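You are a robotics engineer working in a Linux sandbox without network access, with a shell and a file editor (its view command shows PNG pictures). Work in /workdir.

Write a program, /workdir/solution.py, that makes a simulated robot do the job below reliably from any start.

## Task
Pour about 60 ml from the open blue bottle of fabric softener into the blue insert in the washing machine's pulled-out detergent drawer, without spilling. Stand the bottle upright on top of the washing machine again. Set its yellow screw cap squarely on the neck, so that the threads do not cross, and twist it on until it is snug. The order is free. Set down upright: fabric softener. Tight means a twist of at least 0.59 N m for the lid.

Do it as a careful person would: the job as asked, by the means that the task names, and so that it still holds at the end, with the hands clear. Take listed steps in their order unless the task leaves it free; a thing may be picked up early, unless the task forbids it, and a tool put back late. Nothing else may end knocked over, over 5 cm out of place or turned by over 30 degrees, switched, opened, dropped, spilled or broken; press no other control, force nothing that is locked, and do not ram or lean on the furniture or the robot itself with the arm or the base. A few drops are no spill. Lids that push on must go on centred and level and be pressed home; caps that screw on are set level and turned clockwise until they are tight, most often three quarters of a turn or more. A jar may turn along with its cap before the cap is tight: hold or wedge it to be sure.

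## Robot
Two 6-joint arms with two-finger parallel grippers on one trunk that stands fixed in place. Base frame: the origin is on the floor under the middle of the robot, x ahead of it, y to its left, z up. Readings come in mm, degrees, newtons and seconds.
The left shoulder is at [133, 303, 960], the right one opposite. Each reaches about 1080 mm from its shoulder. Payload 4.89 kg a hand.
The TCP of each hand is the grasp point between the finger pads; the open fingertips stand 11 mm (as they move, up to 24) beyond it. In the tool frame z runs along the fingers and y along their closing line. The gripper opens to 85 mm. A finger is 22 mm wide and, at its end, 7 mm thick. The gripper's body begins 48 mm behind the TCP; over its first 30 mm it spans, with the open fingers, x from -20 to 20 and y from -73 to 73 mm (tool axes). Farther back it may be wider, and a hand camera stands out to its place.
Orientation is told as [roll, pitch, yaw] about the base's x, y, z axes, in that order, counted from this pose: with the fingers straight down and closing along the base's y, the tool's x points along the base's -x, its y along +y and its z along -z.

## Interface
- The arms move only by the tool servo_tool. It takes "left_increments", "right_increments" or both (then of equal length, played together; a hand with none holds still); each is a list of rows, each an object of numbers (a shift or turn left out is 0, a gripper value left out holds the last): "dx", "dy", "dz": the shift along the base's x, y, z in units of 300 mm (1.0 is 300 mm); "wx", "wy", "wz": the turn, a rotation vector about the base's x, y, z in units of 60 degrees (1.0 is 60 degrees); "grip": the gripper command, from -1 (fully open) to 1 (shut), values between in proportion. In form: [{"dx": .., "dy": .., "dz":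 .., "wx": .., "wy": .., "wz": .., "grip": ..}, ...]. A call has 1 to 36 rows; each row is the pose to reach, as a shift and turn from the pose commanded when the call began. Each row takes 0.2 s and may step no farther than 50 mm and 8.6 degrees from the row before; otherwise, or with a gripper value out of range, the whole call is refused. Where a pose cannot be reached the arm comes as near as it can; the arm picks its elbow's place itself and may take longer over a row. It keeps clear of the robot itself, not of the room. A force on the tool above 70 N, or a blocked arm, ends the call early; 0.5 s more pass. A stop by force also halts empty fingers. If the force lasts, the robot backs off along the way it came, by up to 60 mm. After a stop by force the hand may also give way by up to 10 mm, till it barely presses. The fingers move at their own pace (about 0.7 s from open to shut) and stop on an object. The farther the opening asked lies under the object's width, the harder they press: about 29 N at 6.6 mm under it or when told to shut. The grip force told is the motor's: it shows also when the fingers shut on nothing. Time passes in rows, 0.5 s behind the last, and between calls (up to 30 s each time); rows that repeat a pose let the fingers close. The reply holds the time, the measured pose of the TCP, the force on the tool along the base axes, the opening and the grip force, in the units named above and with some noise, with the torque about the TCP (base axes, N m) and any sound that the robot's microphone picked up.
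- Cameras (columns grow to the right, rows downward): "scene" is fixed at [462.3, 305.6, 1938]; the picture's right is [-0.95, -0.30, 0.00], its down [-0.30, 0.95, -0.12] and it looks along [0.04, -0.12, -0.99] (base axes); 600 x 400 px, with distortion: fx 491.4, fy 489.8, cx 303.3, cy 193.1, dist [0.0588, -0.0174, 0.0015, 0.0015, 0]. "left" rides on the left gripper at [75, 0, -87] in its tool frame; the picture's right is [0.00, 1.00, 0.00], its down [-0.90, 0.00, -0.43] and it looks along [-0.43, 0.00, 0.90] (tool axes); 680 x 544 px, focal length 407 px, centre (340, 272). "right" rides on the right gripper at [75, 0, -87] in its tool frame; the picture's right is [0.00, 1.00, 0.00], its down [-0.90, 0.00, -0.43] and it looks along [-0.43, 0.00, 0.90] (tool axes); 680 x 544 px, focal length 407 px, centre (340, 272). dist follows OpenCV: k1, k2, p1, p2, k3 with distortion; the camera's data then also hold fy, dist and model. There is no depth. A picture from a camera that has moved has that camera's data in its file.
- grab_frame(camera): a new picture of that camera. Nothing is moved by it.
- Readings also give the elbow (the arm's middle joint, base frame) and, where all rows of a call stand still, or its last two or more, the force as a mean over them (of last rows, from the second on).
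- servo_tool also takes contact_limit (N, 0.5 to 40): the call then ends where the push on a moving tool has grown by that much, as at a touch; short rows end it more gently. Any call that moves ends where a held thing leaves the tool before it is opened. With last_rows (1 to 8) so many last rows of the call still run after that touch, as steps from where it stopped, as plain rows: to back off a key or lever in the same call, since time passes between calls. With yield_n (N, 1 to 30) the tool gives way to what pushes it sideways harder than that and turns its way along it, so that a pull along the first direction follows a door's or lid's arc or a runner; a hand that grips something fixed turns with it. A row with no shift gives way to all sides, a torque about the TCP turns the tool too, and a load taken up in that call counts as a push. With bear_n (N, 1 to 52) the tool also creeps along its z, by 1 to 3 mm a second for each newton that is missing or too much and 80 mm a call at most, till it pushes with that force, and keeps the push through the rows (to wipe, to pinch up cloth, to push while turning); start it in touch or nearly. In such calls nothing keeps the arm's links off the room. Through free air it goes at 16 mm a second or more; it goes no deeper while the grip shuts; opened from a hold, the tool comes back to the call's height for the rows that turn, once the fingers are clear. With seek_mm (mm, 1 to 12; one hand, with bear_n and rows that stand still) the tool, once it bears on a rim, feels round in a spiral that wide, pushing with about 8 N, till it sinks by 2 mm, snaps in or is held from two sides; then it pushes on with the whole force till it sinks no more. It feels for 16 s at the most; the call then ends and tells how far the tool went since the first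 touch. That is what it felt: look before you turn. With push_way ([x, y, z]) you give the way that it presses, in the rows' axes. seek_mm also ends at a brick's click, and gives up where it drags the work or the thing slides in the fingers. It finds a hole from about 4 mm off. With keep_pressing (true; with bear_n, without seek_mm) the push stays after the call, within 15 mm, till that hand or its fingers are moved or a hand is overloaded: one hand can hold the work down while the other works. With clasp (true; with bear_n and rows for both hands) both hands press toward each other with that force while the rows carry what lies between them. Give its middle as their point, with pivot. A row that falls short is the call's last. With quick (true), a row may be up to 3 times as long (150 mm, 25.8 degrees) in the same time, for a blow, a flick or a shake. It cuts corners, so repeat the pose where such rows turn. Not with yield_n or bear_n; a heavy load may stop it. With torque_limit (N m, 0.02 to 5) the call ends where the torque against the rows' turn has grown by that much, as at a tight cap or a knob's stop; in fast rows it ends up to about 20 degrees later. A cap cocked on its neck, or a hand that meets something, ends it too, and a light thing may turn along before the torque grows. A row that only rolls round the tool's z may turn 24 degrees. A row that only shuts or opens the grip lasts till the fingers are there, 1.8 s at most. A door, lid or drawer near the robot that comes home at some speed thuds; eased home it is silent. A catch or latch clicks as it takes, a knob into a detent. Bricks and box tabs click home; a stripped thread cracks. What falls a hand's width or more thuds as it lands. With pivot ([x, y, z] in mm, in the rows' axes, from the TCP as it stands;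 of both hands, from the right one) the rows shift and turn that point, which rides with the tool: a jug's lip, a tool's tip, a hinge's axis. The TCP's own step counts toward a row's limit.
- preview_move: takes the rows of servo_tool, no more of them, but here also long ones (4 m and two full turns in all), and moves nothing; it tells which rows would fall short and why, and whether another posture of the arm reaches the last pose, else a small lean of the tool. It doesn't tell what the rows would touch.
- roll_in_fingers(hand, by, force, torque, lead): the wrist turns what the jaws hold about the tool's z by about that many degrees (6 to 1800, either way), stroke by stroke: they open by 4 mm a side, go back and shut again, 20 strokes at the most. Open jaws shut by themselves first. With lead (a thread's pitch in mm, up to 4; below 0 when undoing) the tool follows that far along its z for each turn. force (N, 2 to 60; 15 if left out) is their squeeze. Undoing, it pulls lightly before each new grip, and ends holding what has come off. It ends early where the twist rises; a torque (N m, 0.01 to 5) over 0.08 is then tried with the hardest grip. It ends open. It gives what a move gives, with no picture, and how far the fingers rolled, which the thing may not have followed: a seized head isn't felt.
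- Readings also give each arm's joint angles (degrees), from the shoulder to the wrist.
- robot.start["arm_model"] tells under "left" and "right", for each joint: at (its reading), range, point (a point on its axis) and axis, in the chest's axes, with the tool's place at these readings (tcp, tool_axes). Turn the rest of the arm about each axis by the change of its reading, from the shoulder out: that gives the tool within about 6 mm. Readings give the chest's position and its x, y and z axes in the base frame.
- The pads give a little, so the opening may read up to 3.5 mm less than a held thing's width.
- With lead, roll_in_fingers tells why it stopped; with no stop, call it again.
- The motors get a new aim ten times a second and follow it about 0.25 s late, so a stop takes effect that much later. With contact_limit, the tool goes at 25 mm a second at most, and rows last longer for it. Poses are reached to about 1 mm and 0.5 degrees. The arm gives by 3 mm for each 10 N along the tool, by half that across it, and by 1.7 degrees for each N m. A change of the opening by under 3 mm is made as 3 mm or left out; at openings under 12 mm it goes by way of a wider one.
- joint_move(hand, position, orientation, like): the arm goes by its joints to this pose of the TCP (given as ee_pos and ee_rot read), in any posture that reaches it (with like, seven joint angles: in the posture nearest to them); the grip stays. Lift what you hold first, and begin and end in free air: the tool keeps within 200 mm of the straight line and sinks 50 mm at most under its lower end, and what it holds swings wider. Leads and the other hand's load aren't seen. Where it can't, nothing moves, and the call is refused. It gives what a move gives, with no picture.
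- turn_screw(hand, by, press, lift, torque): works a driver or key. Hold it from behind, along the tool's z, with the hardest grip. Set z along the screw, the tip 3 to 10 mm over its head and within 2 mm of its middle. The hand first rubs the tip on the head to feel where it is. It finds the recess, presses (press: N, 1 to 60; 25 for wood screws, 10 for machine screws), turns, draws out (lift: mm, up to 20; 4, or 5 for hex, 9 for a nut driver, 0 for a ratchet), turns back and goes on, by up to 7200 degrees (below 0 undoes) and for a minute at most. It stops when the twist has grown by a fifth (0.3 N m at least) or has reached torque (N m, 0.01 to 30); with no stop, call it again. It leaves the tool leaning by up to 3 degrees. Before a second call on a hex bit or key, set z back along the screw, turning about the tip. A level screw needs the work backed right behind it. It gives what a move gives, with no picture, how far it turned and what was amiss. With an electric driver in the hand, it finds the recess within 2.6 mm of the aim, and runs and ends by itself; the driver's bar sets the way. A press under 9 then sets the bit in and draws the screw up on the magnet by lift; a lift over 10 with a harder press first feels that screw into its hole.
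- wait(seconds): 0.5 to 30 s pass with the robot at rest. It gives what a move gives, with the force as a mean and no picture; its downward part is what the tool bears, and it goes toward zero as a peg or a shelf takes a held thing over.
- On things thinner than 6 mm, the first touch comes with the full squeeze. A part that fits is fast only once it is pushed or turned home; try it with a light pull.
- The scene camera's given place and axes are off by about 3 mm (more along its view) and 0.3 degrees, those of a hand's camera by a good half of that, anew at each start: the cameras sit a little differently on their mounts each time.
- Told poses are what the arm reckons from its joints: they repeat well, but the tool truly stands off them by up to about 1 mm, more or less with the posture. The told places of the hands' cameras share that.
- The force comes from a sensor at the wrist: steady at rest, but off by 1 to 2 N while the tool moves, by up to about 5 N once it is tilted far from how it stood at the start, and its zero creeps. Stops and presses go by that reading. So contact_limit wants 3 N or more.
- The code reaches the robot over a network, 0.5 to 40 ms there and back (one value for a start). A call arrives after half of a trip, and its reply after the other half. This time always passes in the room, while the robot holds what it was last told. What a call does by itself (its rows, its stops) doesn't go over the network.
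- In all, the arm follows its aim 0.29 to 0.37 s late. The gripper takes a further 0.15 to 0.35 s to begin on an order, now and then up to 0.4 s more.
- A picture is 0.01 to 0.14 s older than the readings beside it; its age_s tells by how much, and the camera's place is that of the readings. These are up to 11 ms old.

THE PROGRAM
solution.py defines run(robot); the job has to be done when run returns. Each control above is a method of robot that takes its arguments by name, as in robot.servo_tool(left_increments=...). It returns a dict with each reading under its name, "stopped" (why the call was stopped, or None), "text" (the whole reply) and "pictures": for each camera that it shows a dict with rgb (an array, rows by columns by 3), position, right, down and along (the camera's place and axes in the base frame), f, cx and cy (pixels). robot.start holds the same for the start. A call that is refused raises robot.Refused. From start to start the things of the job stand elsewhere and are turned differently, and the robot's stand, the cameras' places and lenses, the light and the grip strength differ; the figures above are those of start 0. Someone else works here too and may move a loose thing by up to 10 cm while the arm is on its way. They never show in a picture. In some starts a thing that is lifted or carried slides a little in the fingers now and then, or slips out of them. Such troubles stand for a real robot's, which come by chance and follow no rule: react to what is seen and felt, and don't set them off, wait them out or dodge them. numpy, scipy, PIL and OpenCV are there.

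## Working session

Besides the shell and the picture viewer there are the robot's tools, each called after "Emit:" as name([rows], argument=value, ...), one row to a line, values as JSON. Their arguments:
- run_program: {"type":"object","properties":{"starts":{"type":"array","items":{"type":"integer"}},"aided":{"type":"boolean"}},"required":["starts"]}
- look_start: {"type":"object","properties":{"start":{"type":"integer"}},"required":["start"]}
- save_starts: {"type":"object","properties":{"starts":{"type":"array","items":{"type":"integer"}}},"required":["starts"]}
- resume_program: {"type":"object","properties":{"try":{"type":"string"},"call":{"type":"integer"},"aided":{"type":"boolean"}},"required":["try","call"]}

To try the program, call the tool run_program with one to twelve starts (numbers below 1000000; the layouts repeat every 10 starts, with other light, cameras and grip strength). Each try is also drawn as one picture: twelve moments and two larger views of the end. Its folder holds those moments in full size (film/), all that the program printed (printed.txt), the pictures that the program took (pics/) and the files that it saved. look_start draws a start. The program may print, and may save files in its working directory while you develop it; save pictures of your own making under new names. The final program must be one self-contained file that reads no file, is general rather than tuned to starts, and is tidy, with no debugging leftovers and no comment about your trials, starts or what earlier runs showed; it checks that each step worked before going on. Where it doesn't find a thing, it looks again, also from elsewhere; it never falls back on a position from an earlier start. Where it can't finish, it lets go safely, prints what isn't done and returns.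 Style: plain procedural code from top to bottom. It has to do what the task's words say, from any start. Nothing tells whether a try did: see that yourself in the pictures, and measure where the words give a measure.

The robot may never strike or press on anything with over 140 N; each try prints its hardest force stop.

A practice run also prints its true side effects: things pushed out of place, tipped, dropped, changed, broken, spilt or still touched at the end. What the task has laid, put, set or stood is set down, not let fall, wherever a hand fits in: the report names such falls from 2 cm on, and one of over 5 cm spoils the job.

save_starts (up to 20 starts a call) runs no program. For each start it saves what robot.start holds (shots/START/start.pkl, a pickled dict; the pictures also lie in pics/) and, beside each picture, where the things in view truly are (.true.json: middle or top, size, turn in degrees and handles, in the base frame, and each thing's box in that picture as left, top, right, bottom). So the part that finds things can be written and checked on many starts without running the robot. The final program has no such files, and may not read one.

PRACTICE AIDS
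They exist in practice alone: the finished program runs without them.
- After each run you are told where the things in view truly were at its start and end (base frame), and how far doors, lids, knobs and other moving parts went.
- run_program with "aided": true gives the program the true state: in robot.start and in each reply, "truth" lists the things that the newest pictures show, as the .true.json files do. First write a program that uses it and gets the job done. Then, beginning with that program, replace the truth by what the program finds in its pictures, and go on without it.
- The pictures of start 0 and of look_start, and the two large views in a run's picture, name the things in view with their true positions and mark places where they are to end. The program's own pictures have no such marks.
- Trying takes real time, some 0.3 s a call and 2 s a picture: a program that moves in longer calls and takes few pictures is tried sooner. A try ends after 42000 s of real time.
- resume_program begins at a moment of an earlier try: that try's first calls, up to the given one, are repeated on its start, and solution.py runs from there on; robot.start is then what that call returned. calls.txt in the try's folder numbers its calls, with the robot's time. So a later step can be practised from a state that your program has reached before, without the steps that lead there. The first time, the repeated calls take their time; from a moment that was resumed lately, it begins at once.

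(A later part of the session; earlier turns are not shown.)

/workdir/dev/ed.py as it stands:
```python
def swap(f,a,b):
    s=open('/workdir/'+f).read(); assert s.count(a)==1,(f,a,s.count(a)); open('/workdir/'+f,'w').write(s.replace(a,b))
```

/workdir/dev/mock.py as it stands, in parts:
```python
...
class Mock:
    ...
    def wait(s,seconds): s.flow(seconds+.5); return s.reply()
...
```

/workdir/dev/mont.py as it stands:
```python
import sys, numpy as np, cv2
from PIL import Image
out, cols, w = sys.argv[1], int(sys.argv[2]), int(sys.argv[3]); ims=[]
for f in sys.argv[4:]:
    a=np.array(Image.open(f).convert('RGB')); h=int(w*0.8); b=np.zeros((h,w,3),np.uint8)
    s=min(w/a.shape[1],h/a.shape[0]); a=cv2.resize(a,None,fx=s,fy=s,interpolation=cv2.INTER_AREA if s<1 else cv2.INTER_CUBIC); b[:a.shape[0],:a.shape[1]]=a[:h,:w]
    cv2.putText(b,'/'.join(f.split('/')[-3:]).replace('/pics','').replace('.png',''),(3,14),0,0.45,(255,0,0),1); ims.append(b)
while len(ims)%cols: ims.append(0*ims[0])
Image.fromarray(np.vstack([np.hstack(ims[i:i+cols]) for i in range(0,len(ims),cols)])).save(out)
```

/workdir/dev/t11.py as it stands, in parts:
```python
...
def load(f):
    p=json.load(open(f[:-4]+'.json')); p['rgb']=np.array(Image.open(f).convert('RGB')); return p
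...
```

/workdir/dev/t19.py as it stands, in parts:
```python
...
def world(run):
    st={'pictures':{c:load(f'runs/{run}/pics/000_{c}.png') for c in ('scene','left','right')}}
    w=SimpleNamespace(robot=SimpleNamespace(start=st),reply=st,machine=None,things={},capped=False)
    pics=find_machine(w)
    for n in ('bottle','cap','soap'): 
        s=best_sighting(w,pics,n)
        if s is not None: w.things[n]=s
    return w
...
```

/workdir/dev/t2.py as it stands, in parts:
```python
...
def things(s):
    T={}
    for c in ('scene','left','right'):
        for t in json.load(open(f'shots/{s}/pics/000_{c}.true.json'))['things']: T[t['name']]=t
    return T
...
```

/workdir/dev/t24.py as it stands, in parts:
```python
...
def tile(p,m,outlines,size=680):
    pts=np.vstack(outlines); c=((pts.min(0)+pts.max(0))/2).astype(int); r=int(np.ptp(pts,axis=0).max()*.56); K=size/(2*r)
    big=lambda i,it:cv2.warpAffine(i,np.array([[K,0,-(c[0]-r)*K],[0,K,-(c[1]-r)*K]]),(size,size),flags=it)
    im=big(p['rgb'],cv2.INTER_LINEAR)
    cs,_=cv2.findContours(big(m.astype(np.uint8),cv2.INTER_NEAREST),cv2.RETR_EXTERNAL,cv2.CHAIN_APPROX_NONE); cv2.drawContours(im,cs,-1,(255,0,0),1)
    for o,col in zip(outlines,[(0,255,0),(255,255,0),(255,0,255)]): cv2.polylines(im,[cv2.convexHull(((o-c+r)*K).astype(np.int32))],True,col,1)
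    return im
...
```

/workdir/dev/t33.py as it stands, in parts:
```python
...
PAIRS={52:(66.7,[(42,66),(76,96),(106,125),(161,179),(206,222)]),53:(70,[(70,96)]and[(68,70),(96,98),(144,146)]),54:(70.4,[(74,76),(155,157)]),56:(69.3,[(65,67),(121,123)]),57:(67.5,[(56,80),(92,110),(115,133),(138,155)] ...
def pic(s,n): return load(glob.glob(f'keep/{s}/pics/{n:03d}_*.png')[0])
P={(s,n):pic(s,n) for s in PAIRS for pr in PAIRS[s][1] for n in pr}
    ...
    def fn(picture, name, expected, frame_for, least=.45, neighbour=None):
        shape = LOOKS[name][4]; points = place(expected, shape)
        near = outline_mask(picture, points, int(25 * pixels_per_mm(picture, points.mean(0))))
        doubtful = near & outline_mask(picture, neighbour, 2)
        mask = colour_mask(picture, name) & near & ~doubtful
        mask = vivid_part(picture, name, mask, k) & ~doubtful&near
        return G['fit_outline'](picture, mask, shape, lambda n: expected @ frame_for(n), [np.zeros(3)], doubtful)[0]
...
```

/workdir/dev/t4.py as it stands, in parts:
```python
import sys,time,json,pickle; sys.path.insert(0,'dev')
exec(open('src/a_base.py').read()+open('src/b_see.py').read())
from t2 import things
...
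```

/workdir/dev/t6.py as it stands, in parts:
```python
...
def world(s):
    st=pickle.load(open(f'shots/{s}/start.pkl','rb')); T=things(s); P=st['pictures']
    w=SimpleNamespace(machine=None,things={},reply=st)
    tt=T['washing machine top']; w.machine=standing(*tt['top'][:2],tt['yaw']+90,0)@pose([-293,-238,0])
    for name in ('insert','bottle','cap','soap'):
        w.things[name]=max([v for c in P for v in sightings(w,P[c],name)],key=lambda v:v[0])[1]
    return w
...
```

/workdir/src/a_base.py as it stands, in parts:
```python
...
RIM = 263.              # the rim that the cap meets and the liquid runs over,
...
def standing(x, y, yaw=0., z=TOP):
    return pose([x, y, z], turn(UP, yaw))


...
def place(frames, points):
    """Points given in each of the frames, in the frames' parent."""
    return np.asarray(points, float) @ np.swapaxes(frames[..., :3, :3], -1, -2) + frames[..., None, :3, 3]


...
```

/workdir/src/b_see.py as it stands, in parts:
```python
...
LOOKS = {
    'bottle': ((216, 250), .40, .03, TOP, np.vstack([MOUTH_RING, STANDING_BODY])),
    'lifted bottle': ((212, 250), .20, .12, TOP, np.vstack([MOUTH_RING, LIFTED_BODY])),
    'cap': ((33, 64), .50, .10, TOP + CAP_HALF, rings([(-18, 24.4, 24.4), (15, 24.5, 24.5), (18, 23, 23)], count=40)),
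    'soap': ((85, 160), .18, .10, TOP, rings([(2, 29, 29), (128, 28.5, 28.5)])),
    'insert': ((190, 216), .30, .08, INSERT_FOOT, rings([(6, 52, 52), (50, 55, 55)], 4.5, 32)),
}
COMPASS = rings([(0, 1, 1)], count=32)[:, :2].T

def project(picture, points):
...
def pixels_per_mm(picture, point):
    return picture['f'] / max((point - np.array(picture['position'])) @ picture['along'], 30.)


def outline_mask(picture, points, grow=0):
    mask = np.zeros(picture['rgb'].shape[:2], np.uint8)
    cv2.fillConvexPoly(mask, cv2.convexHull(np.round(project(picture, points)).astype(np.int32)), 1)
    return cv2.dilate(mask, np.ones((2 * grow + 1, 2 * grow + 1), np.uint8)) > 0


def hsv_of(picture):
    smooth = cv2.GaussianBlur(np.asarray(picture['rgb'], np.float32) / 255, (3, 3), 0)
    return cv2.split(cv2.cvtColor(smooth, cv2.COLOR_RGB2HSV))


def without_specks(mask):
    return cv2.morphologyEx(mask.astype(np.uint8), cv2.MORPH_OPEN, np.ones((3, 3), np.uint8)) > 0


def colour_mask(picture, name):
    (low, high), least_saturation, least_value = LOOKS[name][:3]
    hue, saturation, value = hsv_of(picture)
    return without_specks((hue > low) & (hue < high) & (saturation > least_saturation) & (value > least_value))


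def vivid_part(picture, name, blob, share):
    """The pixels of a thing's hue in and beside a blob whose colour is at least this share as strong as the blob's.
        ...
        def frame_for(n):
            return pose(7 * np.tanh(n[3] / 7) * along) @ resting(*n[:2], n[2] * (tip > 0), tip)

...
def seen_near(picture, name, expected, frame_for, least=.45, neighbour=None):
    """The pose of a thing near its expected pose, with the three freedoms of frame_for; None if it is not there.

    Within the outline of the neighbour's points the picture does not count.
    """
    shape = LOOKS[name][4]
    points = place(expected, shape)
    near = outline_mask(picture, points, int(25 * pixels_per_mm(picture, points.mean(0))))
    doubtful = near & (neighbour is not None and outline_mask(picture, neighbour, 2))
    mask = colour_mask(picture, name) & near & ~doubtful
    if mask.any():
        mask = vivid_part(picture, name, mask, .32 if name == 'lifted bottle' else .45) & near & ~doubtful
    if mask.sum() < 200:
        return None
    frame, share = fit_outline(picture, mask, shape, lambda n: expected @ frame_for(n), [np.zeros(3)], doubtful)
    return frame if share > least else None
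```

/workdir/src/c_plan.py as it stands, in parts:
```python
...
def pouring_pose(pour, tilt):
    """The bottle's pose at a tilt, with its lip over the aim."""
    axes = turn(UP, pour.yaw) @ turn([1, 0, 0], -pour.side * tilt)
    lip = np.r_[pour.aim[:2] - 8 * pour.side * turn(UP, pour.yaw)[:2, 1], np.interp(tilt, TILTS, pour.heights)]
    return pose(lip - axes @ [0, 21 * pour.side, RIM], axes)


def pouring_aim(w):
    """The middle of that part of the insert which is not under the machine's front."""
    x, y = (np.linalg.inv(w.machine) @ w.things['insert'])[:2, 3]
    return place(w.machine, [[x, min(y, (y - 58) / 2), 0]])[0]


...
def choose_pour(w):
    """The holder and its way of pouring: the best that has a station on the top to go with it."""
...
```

View /tmp/a.png

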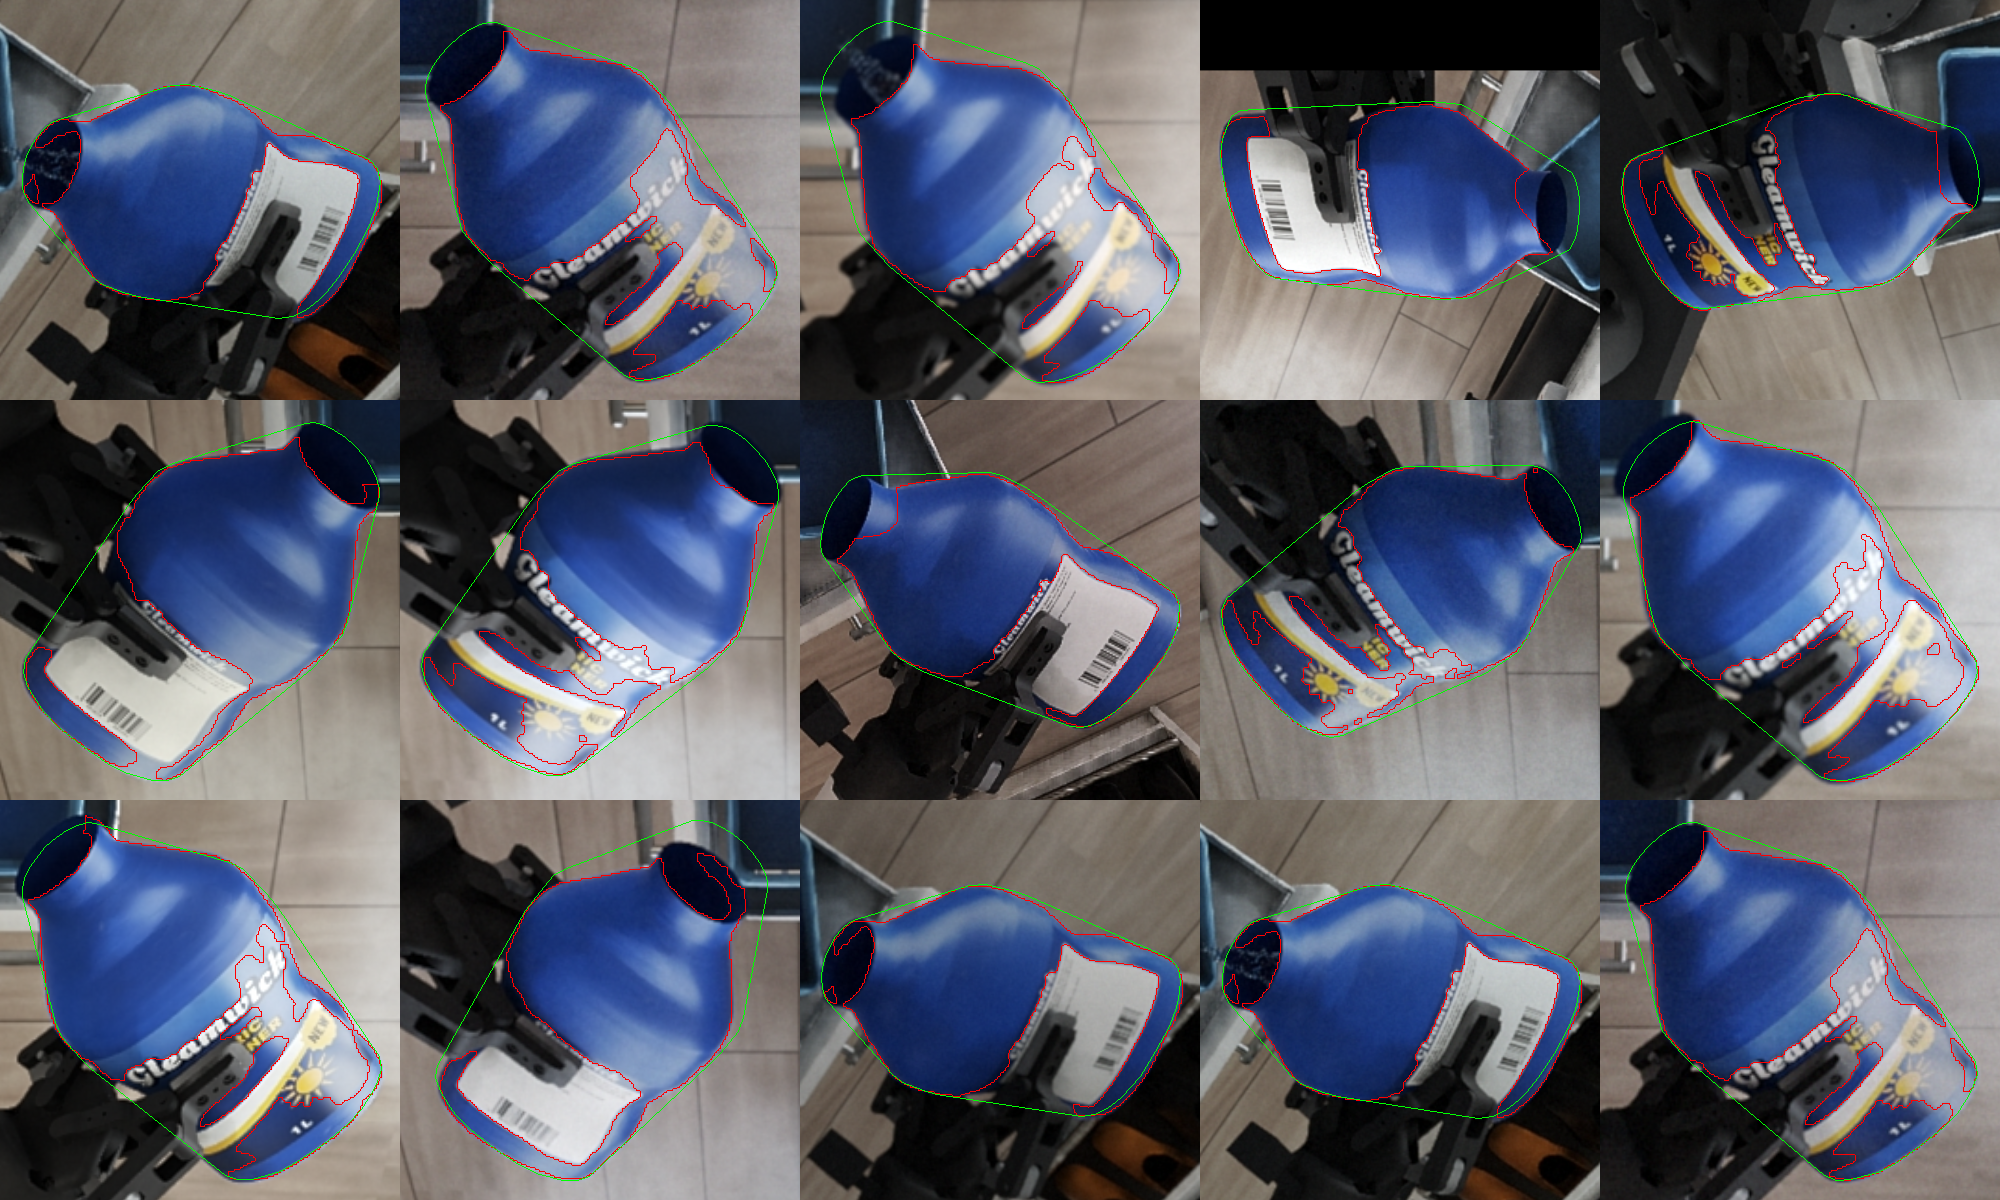

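```bash
cd /workdir && cat > dev/t41.py <<'E'
import sys; sys.path.insert(0,'dev')
from t33 import *
import re
for s in (71,72,78):
    if f'n{s}' not in D:
        w=world(f'046_start{s}'); w.pour=choose_pour(w); w.robot=w.reply=None; D[f'n{s}']=w; pickle.dump(D,open('keep/w.pkl','wb'))
TRUE={}
for k in range(10):
    for f in glob.glob(f'shots/{k}/pics/*.true.json'):
        j=json.load(open(f)); j=j if isinstance(j,list) else j.get('things',j)
        for t in j:
            if 'insert' in t['name']: TRUE[k]=(np.array(t['centre'][:2]),t.get('yaw'))
CASE=[(s,t,n) for s,(t,prs) in PAIRS.items() for n in sorted({n for pr in prs for n in pr})]
CASE+=[('n71',68,n) for n in (35,62,93,158,186,208,230)]+[('n78',69,n) for n in (43,94,120,147,172,194,216,237,259)]+[('n72',67.4,42)]
for s,t,n in CASE:
    if (s,n) not in P: P[s,n]=pic(s,n)
def run(fn,show=()):
    tiles=[];E=[];last=None
    for s,t,n in CASE:
        w=D[s]; exp=pouring_pose(w.pour,t); k=int(str(s)[-1])
        ins=fn(w,P[s,n],place(exp,LOOKS['lifted bottle'][4])); e=ins[:2,3]-TRUE[k][0]; E.append(np.linalg.norm(e))
        if show: print('\n%s %s'%(s,D[s].things['insert'][:2,3]-TRUE[k][0]) if s!=last else '','%.2f (%.0f %.0f)'%(S['s'],*e),end='')
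        last=s
        if (s,n) in show: tiles.append(tile(P[s,n],S['m'],[project(P[s,n],place(ins,LOOKS['insert'][4])),project(P[s,n],place(standing(*TRUE[k][0],TRUE[k][1],741),LOOKS['insert'][4]*[1.5,1.5,1]))],500))
    print('\nerr mean %.1f p90 %.1f max %.1f'%(np.mean(E),np.percentile(E,90),max(E)))
    if tiles: Image.fromarray(np.vstack([np.hstack((tiles*2)[k:k+4]) for k in range(0,len(tiles),4)])).save('/tmp/a.png')
SHOW=[('n78',43),('n78',94),('n78',147),('n78',259),('n72',42),(56,65),(57,56),(66,51)]
if __name__=='__main__':
    print(TRUE)
    run(lambda w,p,b:seen_near(p,'insert',w.things['insert'],lambda n:standing(*n,0),0,b),SHOW)
E
python dev/t41.py
```

```text
Traceback (most recent call last):
  File "/workdir/dev/t41.py", line 6, in <module>
    w=world(f'046_start{s}'); w.pour=choose_pour(w); w.robot=w.reply=None; D[f'n{s}']=w; pickle.dump(D,open('keep/w.pkl','wb'))
                                     ~~~~~~~~~~~^^^
  File "<string>", line 733, in choose_pour
  File "<string>", line 725, in watch_poses
  File "<string>", line 538, in room_at
  File "<string>", line 532, in room_for
AttributeError: 'types.SimpleNamespace' object has no attribute 'caution'
```

View /tmp/a.png

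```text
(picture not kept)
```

```bash
cd /workdir && sed -i 's/things={},capped=False)/things={},capped=False,caution=0.)/' dev/t19.py && python dev/t41.py
```

```text
{0: (array([467.,  19.]), -173.0), 1: (array([454.,  -8.]), 0.0), 2: (array([455.,  15.]), 40.0), 3: (array([526.,  -4.]), 90.0), 4: (array([504.,  -8.]), 0.0), 5: (array([454.,  -8.]), 0.0), 6: (array([500.,  18.]), -23.0), 7: (array([ 329., -100.]), -148.0), 8: (array([397.,  39.]), 169.0), 9: (array([454.,  -8.]), 0.0)}

52 [-2.4  0.6] 0.69 (4 -6) 0.75 (4 -5) 0.84 (0 -4) 0.81 (-0 -6) 0.81 (0 -6) 0.72 (4 -5) 0.81 (-0 -6) 0.75 (4 -5) 0.78 (-0 -5) 0.78 (-0 -5)
53 [-0.7 -4.3] 1.00 (-2 -1) 1.00 (-1 -1) 1.00 (-1 -1)
54 [-6.2  1.1] 1.00 (5 2) 1.00 (5 2)
56 [-0.8  0.1] 0.78 (-4 1) 0.81 (-4 1)
57 [1.1 4.5] 0.62 (2 3) 0.62 (2 3) 0.66 (2 3) 0.62 (2 3) 0.56 (2 3) 0.75 (2 3) 0.62 (1 2) 0.62 (1 3)
59 [-2.6  4.4] 0.94 (-1 -0) 0.94 (-1 -0)
63 [-0.7  1.4] 1.00 (-3 1) 1.00 (-3 1) 1.00 (-3 1) 1.00 (-3 1) 1.00 (-3 1) 1.00 (-3 1) 1.00 (-3 1) 1.00 (-3 1)
66 [ 0.3 -1.3] 0.97 (3 -3) 0.97 (3 -3) 1.00 (3 -3) 1.00 (3 -3) 1.00 (3 -4) 1.00 (3 -4) 1.00 (3 -4) 1.00 (3 -4)
70 [-3.5  0.3] 1.00 (-0 0) 1.00 (-0 0) 1.00 (-0 0) 1.00 (-1 0)
73 [-3.2  1.6] 1.00 (2 3) 1.00 (2 3) 1.00 (2 3) 1.00 (2 3) 1.00 (2 3) 1.00 (2 3)
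74 [-3.4  0.5] 0.97 (-3 4) 0.94 (-3 4) 0.97 (-3 3) 0.97 (-3 3)
71 [ 0.3 -0.5] 0.94 (-2 -1) 0.97 (-2 -1) 0.97 (-2 -1) 0.97 (-2 -1) 1.00 (-2 -1) 1.00 (-2 -1) 1.00 (-2 -1) 1.00 (-2 -1) 1.00 (-2 -1) 1.00 (-2 -1)
72 [-0.2 -0.2] 0.72 (2 -3) 0.72 (2 -2) 0.75 (2 -2) 0.75 (2 -2) 0.75 (2 -2) 0.72 (2 -2)
n71 [ 0.3 -0.5] 0.94 (-2 -1) 0.94 (-2 -1) 0.94 (-2 -1) 0.94 (-2 -1) 1.00 (-2 -1) 1.00 (-2 -1) 1.00 (-2 -1)
n78 [ 2.  -5.8] 0.56 (7 -7) 0.62 (7 -7) 0.59 (7 -7) 0.62 (7 -7) 0.81 (4 -0) 0.81 (4 -0) 0.81 (4 -0) 0.59 (8 -5) 0.56 (7 -3)
n72 [-0.2 -0.2] 0.78 (2 -2)
err mean 3.8 p90 6.0 max 9.9
```

View /tmp/a.png

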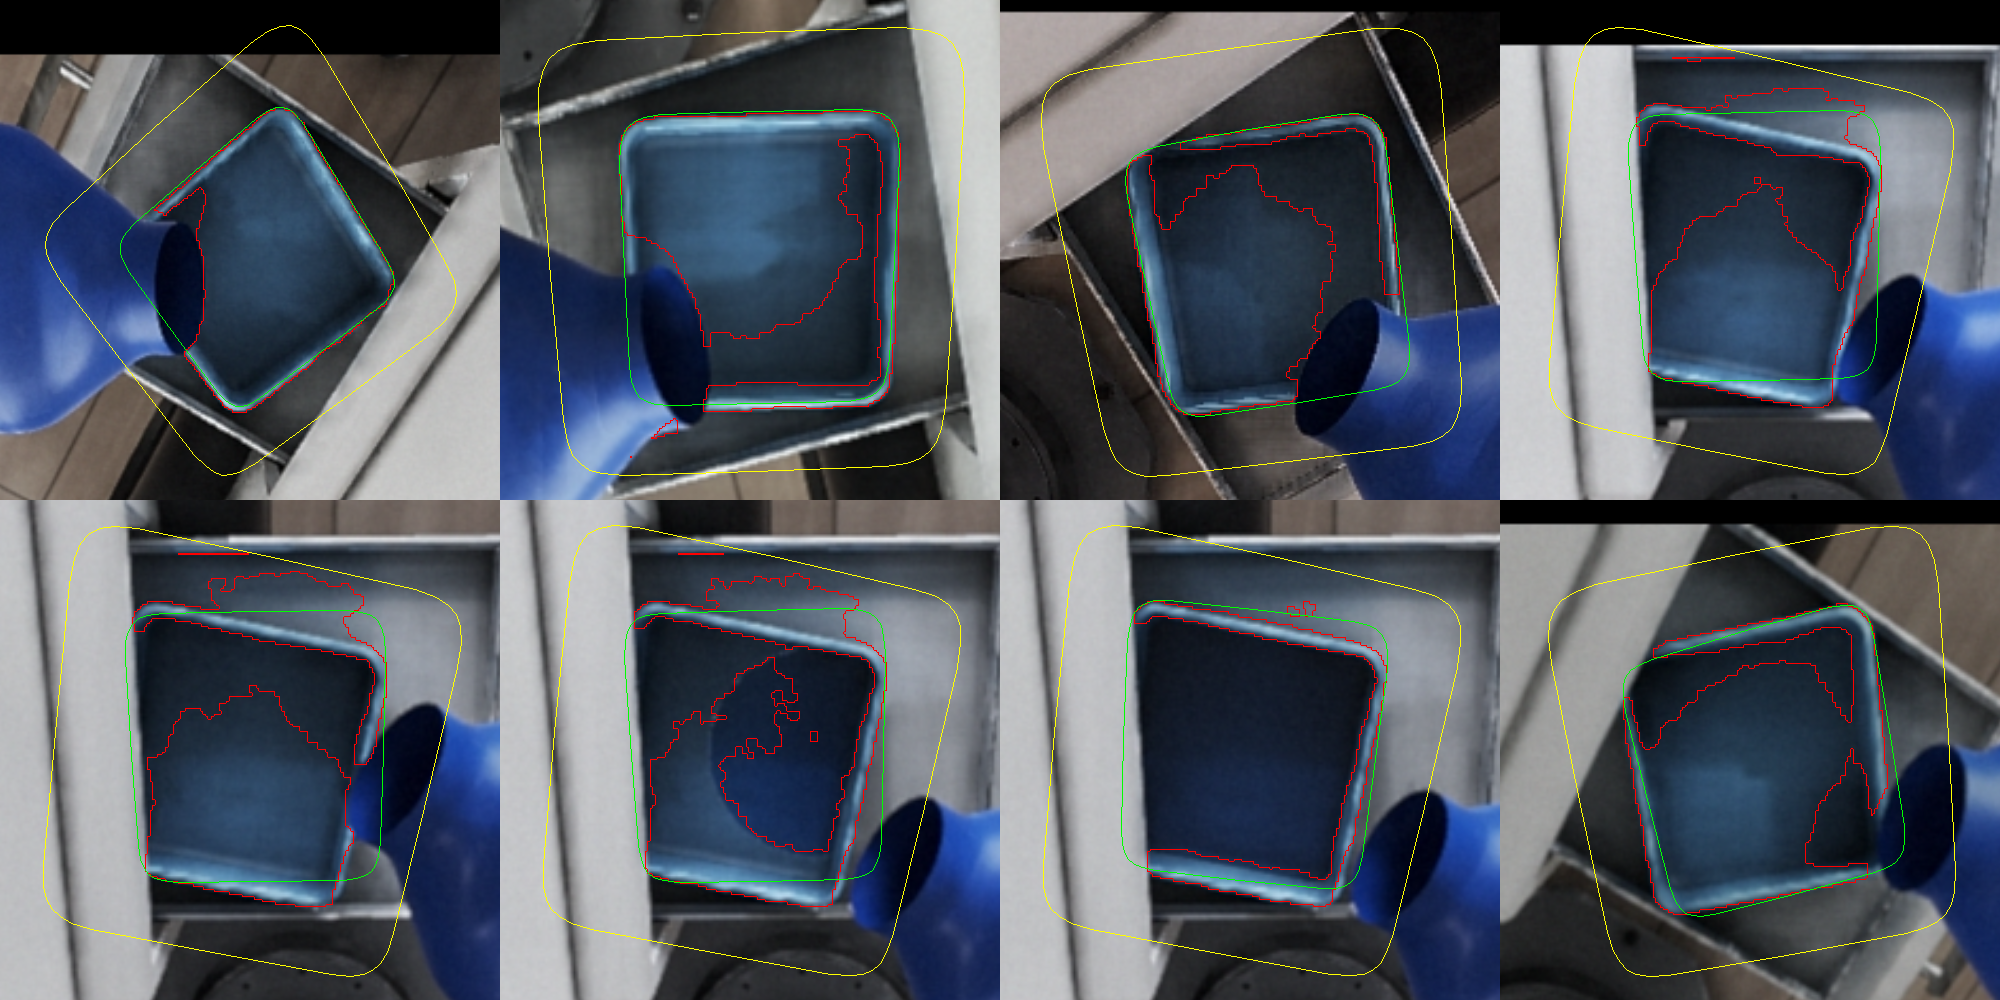

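```bash
cd /workdir && cat > dev/t42.py <<'E'
import sys; sys.path.insert(0,'dev')
from t41 import *
def var(k,sat=0):
    def fn(w,picture,neighbour):
        name='insert'; expected=w.things['insert']; frame_for=lambda n:standing(*n,0)
        shape = LOOKS[name][4]; points = place(expected, shape)
        near = outline_mask(picture, points, int(25 * pixels_per_mm(picture, points.mean(0))))
        doubtful = near & outline_mask(picture, neighbour, 2)
        mask = colour_mask(picture, name) & near & ~doubtful
        mask = vivid_part(picture, name, mask, k) & ~doubtful&near
        if sat: mask=without_specks(mask&(hsv_of(picture)[1]>sat))
        r=G['fit_outline'](picture, mask, shape, lambda n: expected @ frame_for(n), [np.zeros(3)], doubtful); sh.append(r[1]); return r[0]
    return fn
for k,sat in ((.45,0),(.5,0),(.55,0),(.6,0),(.65,0),(.45,.25),(.45,.3),(.55,.25)):
    sh=[]; print(k,sat,end=''); run(var(k,sat)); print('   share',np.mean(sh).round(2),np.min(sh))
run(var(.55),SHOW)
E
python dev/t42.py
```

```text
0.45 0
err mean 3.8 p90 6.0 max 9.9
   share 0.88 0.5625
0.5 0
err mean 3.6 p90 6.1 max 10.9
   share 0.89 0.53125
0.55 0
err mean 3.3 p90 6.2 max 7.9
   share 0.91 0.59375
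0.6 0
err mean 3.1 p90 5.6 max 6.9
   share 0.91 0.59375
0.65 0
err mean 3.0 p90 5.8 max 7.1
   share 0.91 0.71875
0.45 0.25
err mean 3.9 p90 6.1 max 13.0
   share 0.88 0.53125
0.45 0.3
err mean 3.6 p90 5.0 max 10.8
   share 0.9 0.53125
0.55 0.25
err mean 3.3 p90 6.1 max 8.0
   share 0.92 0.59375

52 [-2.4  0.6] 0.69 (3 -6) 0.81 (0 -6) 0.78 (0 -6) 0.81 (0 -6) 0.81 (0 -6) 0.81 (0 -6) 0.81 (0 -6) 0.78 (0 -6) 0.81 (0 -6) 0.78 (-0 -6)
53 [-0.7 -4.3] 1.00 (-1 -1) 1.00 (-1 -2) 1.00 (-1 -2)
54 [-6.2  1.1] 1.00 (5 2) 1.00 (5 2)
56 [-0.8  0.1] 1.00 (-3 0) 1.00 (-3 0)
57 [1.1 4.5] 0.72 (2 2) 0.78 (2 2) 0.75 (2 2) 0.81 (2 2) 0.62 (2 2) 0.88 (2 2) 0.75 (2 2) 0.81 (2 2)
59 [-2.6  4.4] 1.00 (-0 -0) 1.00 (-0 -0)
63 [-0.7  1.4] 1.00 (-3 1) 1.00 (-3 1) 1.00 (-2 1) 1.00 (-2 1) 1.00 (-2 1) 1.00 (-2 1) 1.00 (-2 1) 1.00 (-2 1)
66 [ 0.3 -1.3] 1.00 (3 -3) 1.00 (3 -3) 1.00 (3 -4) 1.00 (3 -4) 1.00 (3 -4) 1.00 (3 -4) 1.00 (3 -4) 1.00 (3 -4)
70 [-3.5  0.3] 1.00 (0 0) 1.00 (0 -0) 1.00 (0 0) 1.00 (-0 0)
73 [-3.2  1.6] 1.00 (2 3) 1.00 (2 3) 1.00 (2 3) 1.00 (2 3) 1.00 (2 3) 1.00 (2 3)
74 [-3.4  0.5] 1.00 (-2 3) 1.00 (-2 3) 1.00 (-2 3) 1.00 (-2 3)
71 [ 0.3 -0.5] 1.00 (-2 -1) 0.97 (-2 -1) 1.00 (-2 -1) 1.00 (-2 -1) 1.00 (-1 -1) 1.00 (-1 -1) 1.00 (-1 -1) 1.00 (-1 -1) 1.00 (-1 -1) 1.00 (-1 -1)
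72 [-0.2 -0.2] 0.72 (1 -2) 0.72 (1 -2) 0.75 (1 -2) 0.75 (1 -2) 0.72 (1 -2) 0.75 (1 -2)
n71 [ 0.3 -0.5] 1.00 (-2 -1) 1.00 (-2 -1) 1.00 (-2 -1) 1.00 (-2 -1) 1.00 (-2 -1) 1.00 (-1 -1) 1.00 (-1 -1)
n78 [ 2.  -5.8] 0.59 (3 -1) 0.81 (4 -0) 0.59 (7 -4) 0.78 (4 -0) 0.81 (3 -0) 0.81 (3 -0) 0.81 (3 -0) 0.81 (4 -0) 0.81 (4 -0)
n72 [-0.2 -0.2] 0.75 (1 -2)
err mean 3.3 p90 6.2 max 7.9
```

```bash
cd /workdir && python - <<'E'
import sys; sys.path.insert(0,'dev')
from ed import swap
swap('src/b_see.py',"""mask, .32 if name == 'lifted bottle' else .45) & near & ~doubtful""","""mask, VIVID[name]) & near & ~doubtful""")
swap('src/b_see.py',"""COMPASS = rings""","""VIVID = {'lifted bottle': .32, 'cap': .45, 'insert': .6}     # the share of its colour that a thing has up to its edge
COMPASS = rings""")
E
cat > dev/t43.py <<'E'
import sys; sys.path.insert(0,'dev')
from t41 import *
for s,t,ns in (('n78',69,(95,97,119,130,146,154,171,176,193,198,215,220,236,242,258,263,279)),('n71',68,(36,38,61,73,92,105,122,140,157,168,185,191,207,213,229,235,251))):
    w=copy.deepcopy(D[s]); w.things['insert']=standing(*( (403.7,31.5) if s=='n78' else (451.8,-9.2)),0,741); w.pour.aim=pouring_aim(w); exp=pouring_pose(w.pour,t)
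    for n in ns:
        b=seen_near(pic(s,n),'lifted bottle',exp,slid,0,place(w.things['insert'],LOOKS['insert'][4]))
        print(s,n,S['s'],(place(np.linalg.inv(exp)@b,[[0,0,80],[0,0,RIM]])-[[0,0,80],[0,0,RIM]]).flat[[0,3,2]])
E
python dev/t43.py; grep DIAG runs/046_start78/printed.txt | cut -c1-150;  python dev/mont.py /tmp/a.png 4 500 runs/046_start78/pics/{130,154,176,198,220,242,263,279}_left.png
```

```text
n78 95 0.75 [-19.9 -14.7  19.4]
n78 97 0.84375 [ 0.5  0.2 -0.5]
n78 119 0.84375 [ 0.1 -0.7 -0.5]
n78 130 0.78125 [ 0.5 -0.5 -3.3]
n78 146 0.78125 [-0.  -1.  -2.8]
n78 154 0.78125 [-0.4 -1.  -2.4]
n78 171 0.78125 [-0.6 -1.8 -2. ]
n78 176 0.78125 [-0.4 -1.4 -1.4]
n78 193 0.78125 [-0.1 -1.1 -0.9]
n78 198 0.78125 [-0.5 -2.2 -1.6]
n78 215 0.78125 [-0.9 -2.3 -0.9]
n78 220 0.84375 [-0.3 -1.2  6.7]
n78 236 0.84375 [-0.3 -1.2  7.3]
n78 242 0.84375 [-0.6 -0.6  7.9]
n78 258 0.9375 [-0.7 -0.1  8.1]
n78 263 0.84375 [-0.2 -0.7  6.4]
n78 279 0.9375 [-0.6 -1.1 10.2]
n71 36 1.0 [2.3 1.7 1. ]
n71 38 1.0 [-0.6 -1.2  1.2]
n71 61 1.0 [-0.4 -1.   2.4]
n71 73 1.0 [-0.5 -0.9  2.3]
n71 92 1.0 [-0.4 -1.   8.5]
n71 105 0.96875 [-1.3 -0.9  9.9]
n71 122 1.0 [-0.6 -2.2 12.7]
n71 140 1.0 [-0.8 -2.1 12.7]
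n71 157 1.0 [-1.4 -2.8 12.6]
n71 168 1.0 [-0.   0.1 -0.1]
n71 185 1.0 [-0.1 -0.   0.5]
n71 191 1.0 [ 0.6  0.2 -0.6]
n71 207 1.0 [ 0.1 -0.1  0.4]
n71 213 1.0 [ 0.5  0.4 -0.2]
n71 229 1.0 [ 0.4  0.3 -0.6]
n71 235 1.0 [ 0.6  0.2 -1. ]
n71 251 1.0 [ 0.  -0.1 -0.6]
       DIAG force -676.2 sd 19, torque sd 4.3 [449. 453. 455. 458. 451. 461. 459. 457. 459. 463. 455. 453. 459. 461. 465. 451. 452. 455.]
       DIAG force -649.7 sd 12, torque sd 3.6 [438. 435. 442. 436. 434. 437. 444. 435. 434. 435. 441. 441. 444. 436.]
       DIAG force -622.7 sd 19, torque sd 4.5 [405. 404. 402. 406. 396. 408. 408. 408. 404. 406. 402. 404. 416. 412.]
       DIAG force -619.9 sd 23, torque sd 4.6 [403. 397. 400. 411. 407. 400. 412. 401. 407. 401. 403. 407. 408. 412.]
       DIAG force -612.2 sd 14, torque sd 5.7 [400. 409. 407. 397. 413. 409. 407. 407. 413. 407. 395. 416. 403. 407.]
       DIAG force -611.9 sd 23, torque sd 3.5 [404. 398. 402. 410. 403. 398. 402. 408. 404. 400. 400. 400. 404. 408.]
       DIAG force -600.9 sd 14, torque sd 4.7 [406. 404. 410. 406. 413. 409. 403. 400. 400. 408. 400. 403. 414. 412.]
       DIAG force -596.4 sd 21, torque sd 4.0 [404. 402. 407. 400. 406. 398. 396. 402. 406. 400. 400. 412. 404. 405.]
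```

View /tmp/a.png

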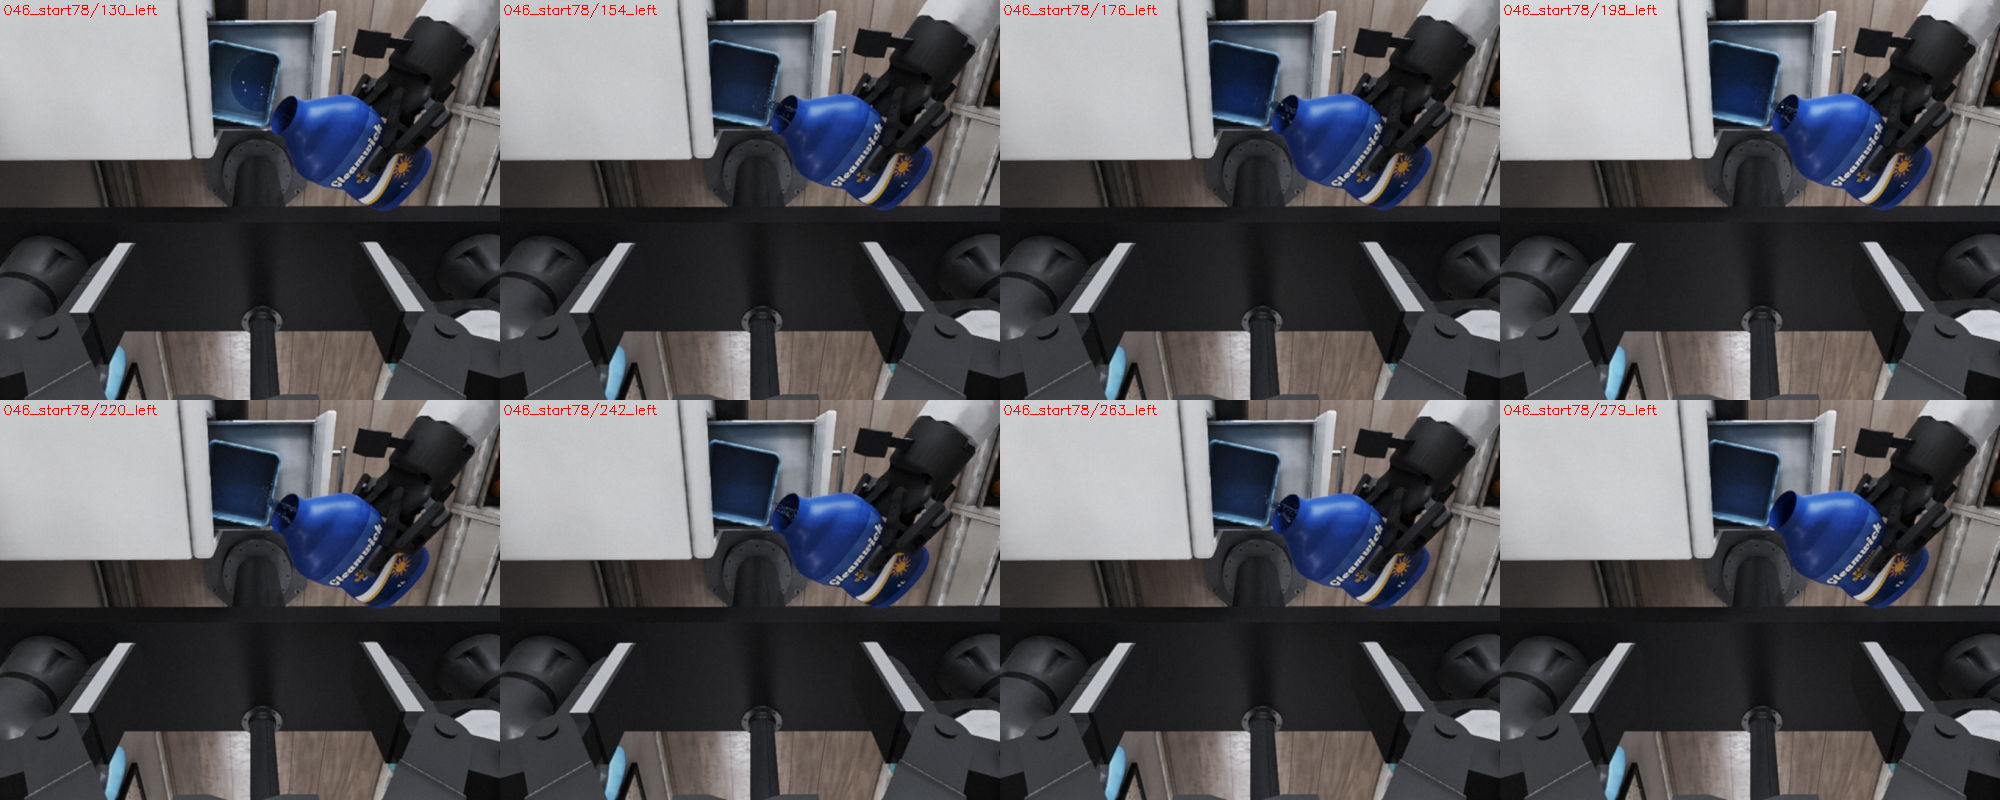

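```bash
cd /workdir; nproc; cat dev/simdose2.py; grep -il "drift" dev/*.py; grep -h "DIAG" runs/046_start7[12]/printed.txt | cut -c1-60
```

```text
2
import sys,glob,numpy as np,itertools
G={}
exec(''.join(open(f).read() for f in sorted(glob.glob('src/[a-f]_*.py'))),G)
from types import SimpleNamespace as NS
DOSE=60
def trial(seed,P,slides):
    r=np.random.default_rng(seed)
    S=NS(th=0.,p=0.,q=0.,on=False,t=0.,bf=0.,bt=0.,awake=0,gain=r.uniform(.85,1.2),passes=0,on0=r.normal(90,.8),slope=r.uniform(44,54),hist=[68.]*7,err=0,roll=0,bias=0,slid=False)
    w=NS(pour=NS(holder='right'),reply={'time_s':0,'right_finger_gap':61},poured=0.,things={},tare=-455,gap=61)
    def chance(dt):
        if slides and r.random()<dt/70: S.roll=.5*S.roll+r.normal(-.4,1.); S.bias=r.normal(0,3); S.slid|=r.random()<.8
    def adv(dt,goal):
        n=round(dt/.05); a=S.hist[-1]; chance(dt)
        for k in range(n):
            S.hist.append(a+(goal-a)*(k+1)/n); S.th=S.hist[-7]+S.err+S.roll
            h=(S.th-S.on0)*S.slope-S.p
            if abs(S.hist[-7]-S.hist[-8])>.02: S.awake=1.8
            S.awake-=.05
            if h>12: S.on=S.on or S.awake>0
            if h<-8 or (S.awake<0 and S.q<10.5): S.on=False
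            want=S.gain*np.interp(h,[-8,0,35,60,90,110,143,190,300],[5,7,11,15,18,24,39,55,90]) if S.on else 0
            S.q+=(want-S.q)*.05/(.1 if want>S.q else .42); S.p+=S.q*.05; S.t+=.05
    def reply(): w.reply={'time_s':S.t,'right_finger_gap':61,'right_mean force':[0,0,(S.p-.15*S.q+S.bf+r.normal(0,1.2))*.0098]}; S.L=-(S.p+S.bt+r.normal(0,3.8))+S.bias
    def through(w,ts):
        adv(.1,S.hist[-1])
        if ts[0]<80 and max(ts)>85: S.passes+=1; S.err=r.normal(0,.2)
        for t in ts: adv(.2,t)
        adv(.55,ts[-1]); S.bf=r.normal(0,26); S.bt=r.normal(0,4.7); reply()
    def servo(w,h,rows): adv(.85,S.hist[-1]); reply()
    tb=r.normal(0,1.5)
    def weigh(w,n): adv(2,S.hist[-1]); chance(1.4*n); return 455-S.p+r.normal(0,8/n**.5)+S.bias
    G.update(tilt_through=through,servo=servo,load_on=lambda w:455+S.L+tb,tilt_of=lambda w:S.hist[-1],weigh=weigh,DOSE=60.)
    tilt=P.t0; safe=68; full=weigh(w,18)
    def pour_once(w, tilt, full):
        goal=DOSE-P.under*(DOSE-w.poured)-P.under0; G['DOSE']=goal
        rise, rate = G['tilts_toward'](w, tilt, 2.5), 16.
        if DOSE - w.poured > P.felt:
            through(w, rise)
            rise, rate = [], G['follow_stream'](w, full)
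        seconds = np.clip((goal - 5 - w.poured) / rate - .35, 0, 1.5) if rate > 4 else 0.
        w.poured += rate * (seconds + .35) + 5
        through(w, [*rise, *[tilt] * round(seconds / .2), tilt - 2, tilt - 4, tilt - 6])
        return rate
    for k in range(16):
        before=w.poured
        if S.slid and k: tilt-=P.back
        S.slid=False
        rate=pour_once(w,tilt,full); meant=w.poured; G['tilt_to'](w,safe); w.poured=full-weigh(w,14)
        if w.poured>DOSE-P.short: break
        rate*=(w.poured-before)/(max(meant-before,5) if P.meant else DOSE-before)
        tilt+=np.clip(P.a-rate/P.b,P.low,np.interp(DOSE-w.poured,[8,30],[P.fine,P.big]))
    return S.p,S.passes
def score(n=500,**k):
    P=NS(**{**dict(under=0,under0=0,felt=36,back=0,short=5.5,meant=0,a=1.9,b=10,low=0,fine=1.3,big=1.3,t0=90.5),**k}); out=''
    for sl in (0,1):
        x=np.array([trial(s,P,sl) for s in range(n)]); e=abs(x[:,0]-60)
        out+=' | mean %.1f sd %.1f out6 %.0f out9 %.1f out12 %.1f out15 %.1f passes %.1f max %d'%(x[:,0].mean(),x[:,0].std(),*[100*np.mean(e>t) for t in (6,9,12,15)],x[:,1].mean(),x[:,1].max())
    return str(k)+'\n  '+out
def job(k): return score(**k)
if __name__=='__main__':
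    from multiprocessing import Pool
    for l in Pool(2).imap(job,eval(sys.argv[1])): print(l,flush=True)
dev/f_pour_old.py
       DIAG force -326.8 sd 14, torque sd 6.4 [485. 472. 481
       DIAG force -307.5 sd 17, torque sd 4.2 [469. 467. 476
       DIAG force -297.1 sd 17, torque sd 5.3 [466. 476. 467
       DIAG force -297.1 sd 17, torque sd 4.8 [472. 473. 472
       DIAG force -290.8 sd 15, torque sd 5.2 [476. 471. 482
       DIAG force -293.4 sd 17, torque sd 7.0 [461. 460. 475
       DIAG force -273.8 sd 15, torque sd 7.0 [446. 442. 452
       DIAG force -261.3 sd 15, torque sd 7.4 [413. 432. 427
       DIAG force -255.0 sd 18, torque sd 5.8 [423. 417. 426
       DIAG force -375.5 sd 16, torque sd 3.4 [494. 490. 496
       DIAG force -363.5 sd 18, torque sd 4.4 [463. 471. 462
       DIAG force -355.5 sd 15, torque sd 5.7 [453. 450. 443
       DIAG force -377.5 sd 12, torque sd 3.6 [439. 441. 438
       DIAG force -368.4 sd 17, torque sd 3.2 [430. 435. 440
```

```bash
cd /workdir && cat > solution.py <<'E'
import numpy as np
from scipy.spatial.transform import Rotation
def run(robot):
    rows=[]
    for k in range(76):
        r=robot.wait(seconds=5); row=[r['time_s']]
        for h in ('right','left'):
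            R=Rotation.from_euler('xyz',r[h+'_ee_rot'],degrees=True).as_matrix()@np.diag([-1.,1,-1])
            F=np.array(r[h+'_contact_force']); M=1000*np.array(r[h+'_torque'])+np.cross(138*R[:,2],F)
            row+=[*(R.T@np.array(r.get(h+'_mean force',F))/.0098),*(R.T@M/148/.0098)]
        rows.append(row)
    a=np.array(rows); np.set_printoptions(precision=1,suppress=True,linewidth=200)
    print(a.reshape(-1,4,13).mean(1))
E
head -3 runs/046_start78/calls.txt
```

```text
1 5.9 s servo_tool
2 5.9 s grab_frame
3 7.0 s servo_tool
```

Emit:
resume_program(try="046_start78", call=1)

```text
start 78: the program ran to its end; ended at 424 s after 76 calls; force stops 0; side effects: none; picture: runs/047_start78/film.png
truly, at the start (base frame, mm): fabric softener middle [466.0, 274.0, 981.0], turned 13.0 degrees; detergent insert middle [397.0, 39.0, 766.0], turned 169.0 degrees; washing machine top top [590.0, 310.0, 850.0], turned -90.0 degrees; gall soap bottle cap middle [740.0, 475.0, 1019.0], turned -90.0 degrees
truly, at the end (base frame, mm): fabric softener middle [466.0, 274.0, 981.0], turned 13.0 degrees; detergent insert middle [397.0, 39.0, 766.0], turned 169.0 degrees; washing machine top top [590.0, 310.0, 850.0], turned -90.0 degrees; gall soap bottle cap middle [740.0, 475.0, 1019.0], turned -90.0 degrees
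[[ 19.6  10.2   4.3  -3.3   5.3   1.1   0.   30.6  40.3   9.9   0.5   9.3  -5.2]
 [ 41.7  17.9  -3.8  -7.1   3.7  -0.3   3.4  32.1  34.2  20.7   0.8   7.9  -6.9]
 [ 63.8  19.6  -5.4  -7.1   4.8   0.9   1.7  34.7  28.6  11.    3.1   5.9  -8.6]
 [ 85.8  10.2 -10.5  -1.3   1.1  -7.1   1.7  19.9  38.8  16.3  -0.8  11.1  -6.9]
 [107.8  16.8  -9.7  -6.6  -1.2  -2.6   0.   13.5  47.2  22.7  -1.    8.6  -6.9]
 [129.8  13.    1.8 -14.    1.5  -2.6   1.7  13.8  57.7   7.7  -0.2   7.6  -6.9]
 [151.8  10.2  16.6 -10.7   4.9  -1.7  -1.7  12.5  53.6   5.6  -1.    4.3  -6.9]
 [173.8  12.   13.  -20.4   6.   -3.6   0.    5.4  43.9  15.8  -0.1   6.9  -6.9]
 [195.8  17.9   7.7 -24.5   5.6  -3.8   0.   10.5  41.1  27.   -5.6   7.8  -6.9]
 [217.8  28.1   9.7 -25.5  10.3  -4.8   1.7   9.2  52.8  56.1  -5.8   9.3  -6.9]
 [239.8  27.   11.7 -26.    8.4  -3.8   0.   -1.8  67.6  70.4  -4.6   6.9  -6.9]
 [261.9  32.7  12.5 -25.5   9.4  -2.2   0.    0.3  74.2  83.4  -2.7   8.6  -8.6]
 [283.9  36.2  12.5 -28.3   8.5  -1.8  -1.7   9.4  71.7  76.8  -4.7  13.   -8.6]
 [305.9  42.3  13.8 -24.7   8.5  -4.8  -1.7  13.3  84.9  89.   -5.2  13.6  -6.9]
 [327.9  37.8  22.4 -29.6   9.9  -5.9  -1.7  19.9  91.3  94.1  -4.9  11.7 -10.3]
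 [349.9  39.3  37.5 -34.2   9.8  -6.3   1.7  20.4  99.2  89.3  -4.2   8.3  -6.9]
 [372.1  45.2  49.2 -37.5  10.6  -2.9   0.   27.8  92.1  97.4  -5.3   8.3  -8.6]
 [394.1  45.7  46.7 -41.8   8.   -4.9   1.7  19.9  88.   88.5  -5.2   8.9  -8.6]
 [416.1  53.3  39.  -37.8   7.4  -4.8   1.7  22.2  79.3  84.9  -4.8  12.8  -6.9]]
```

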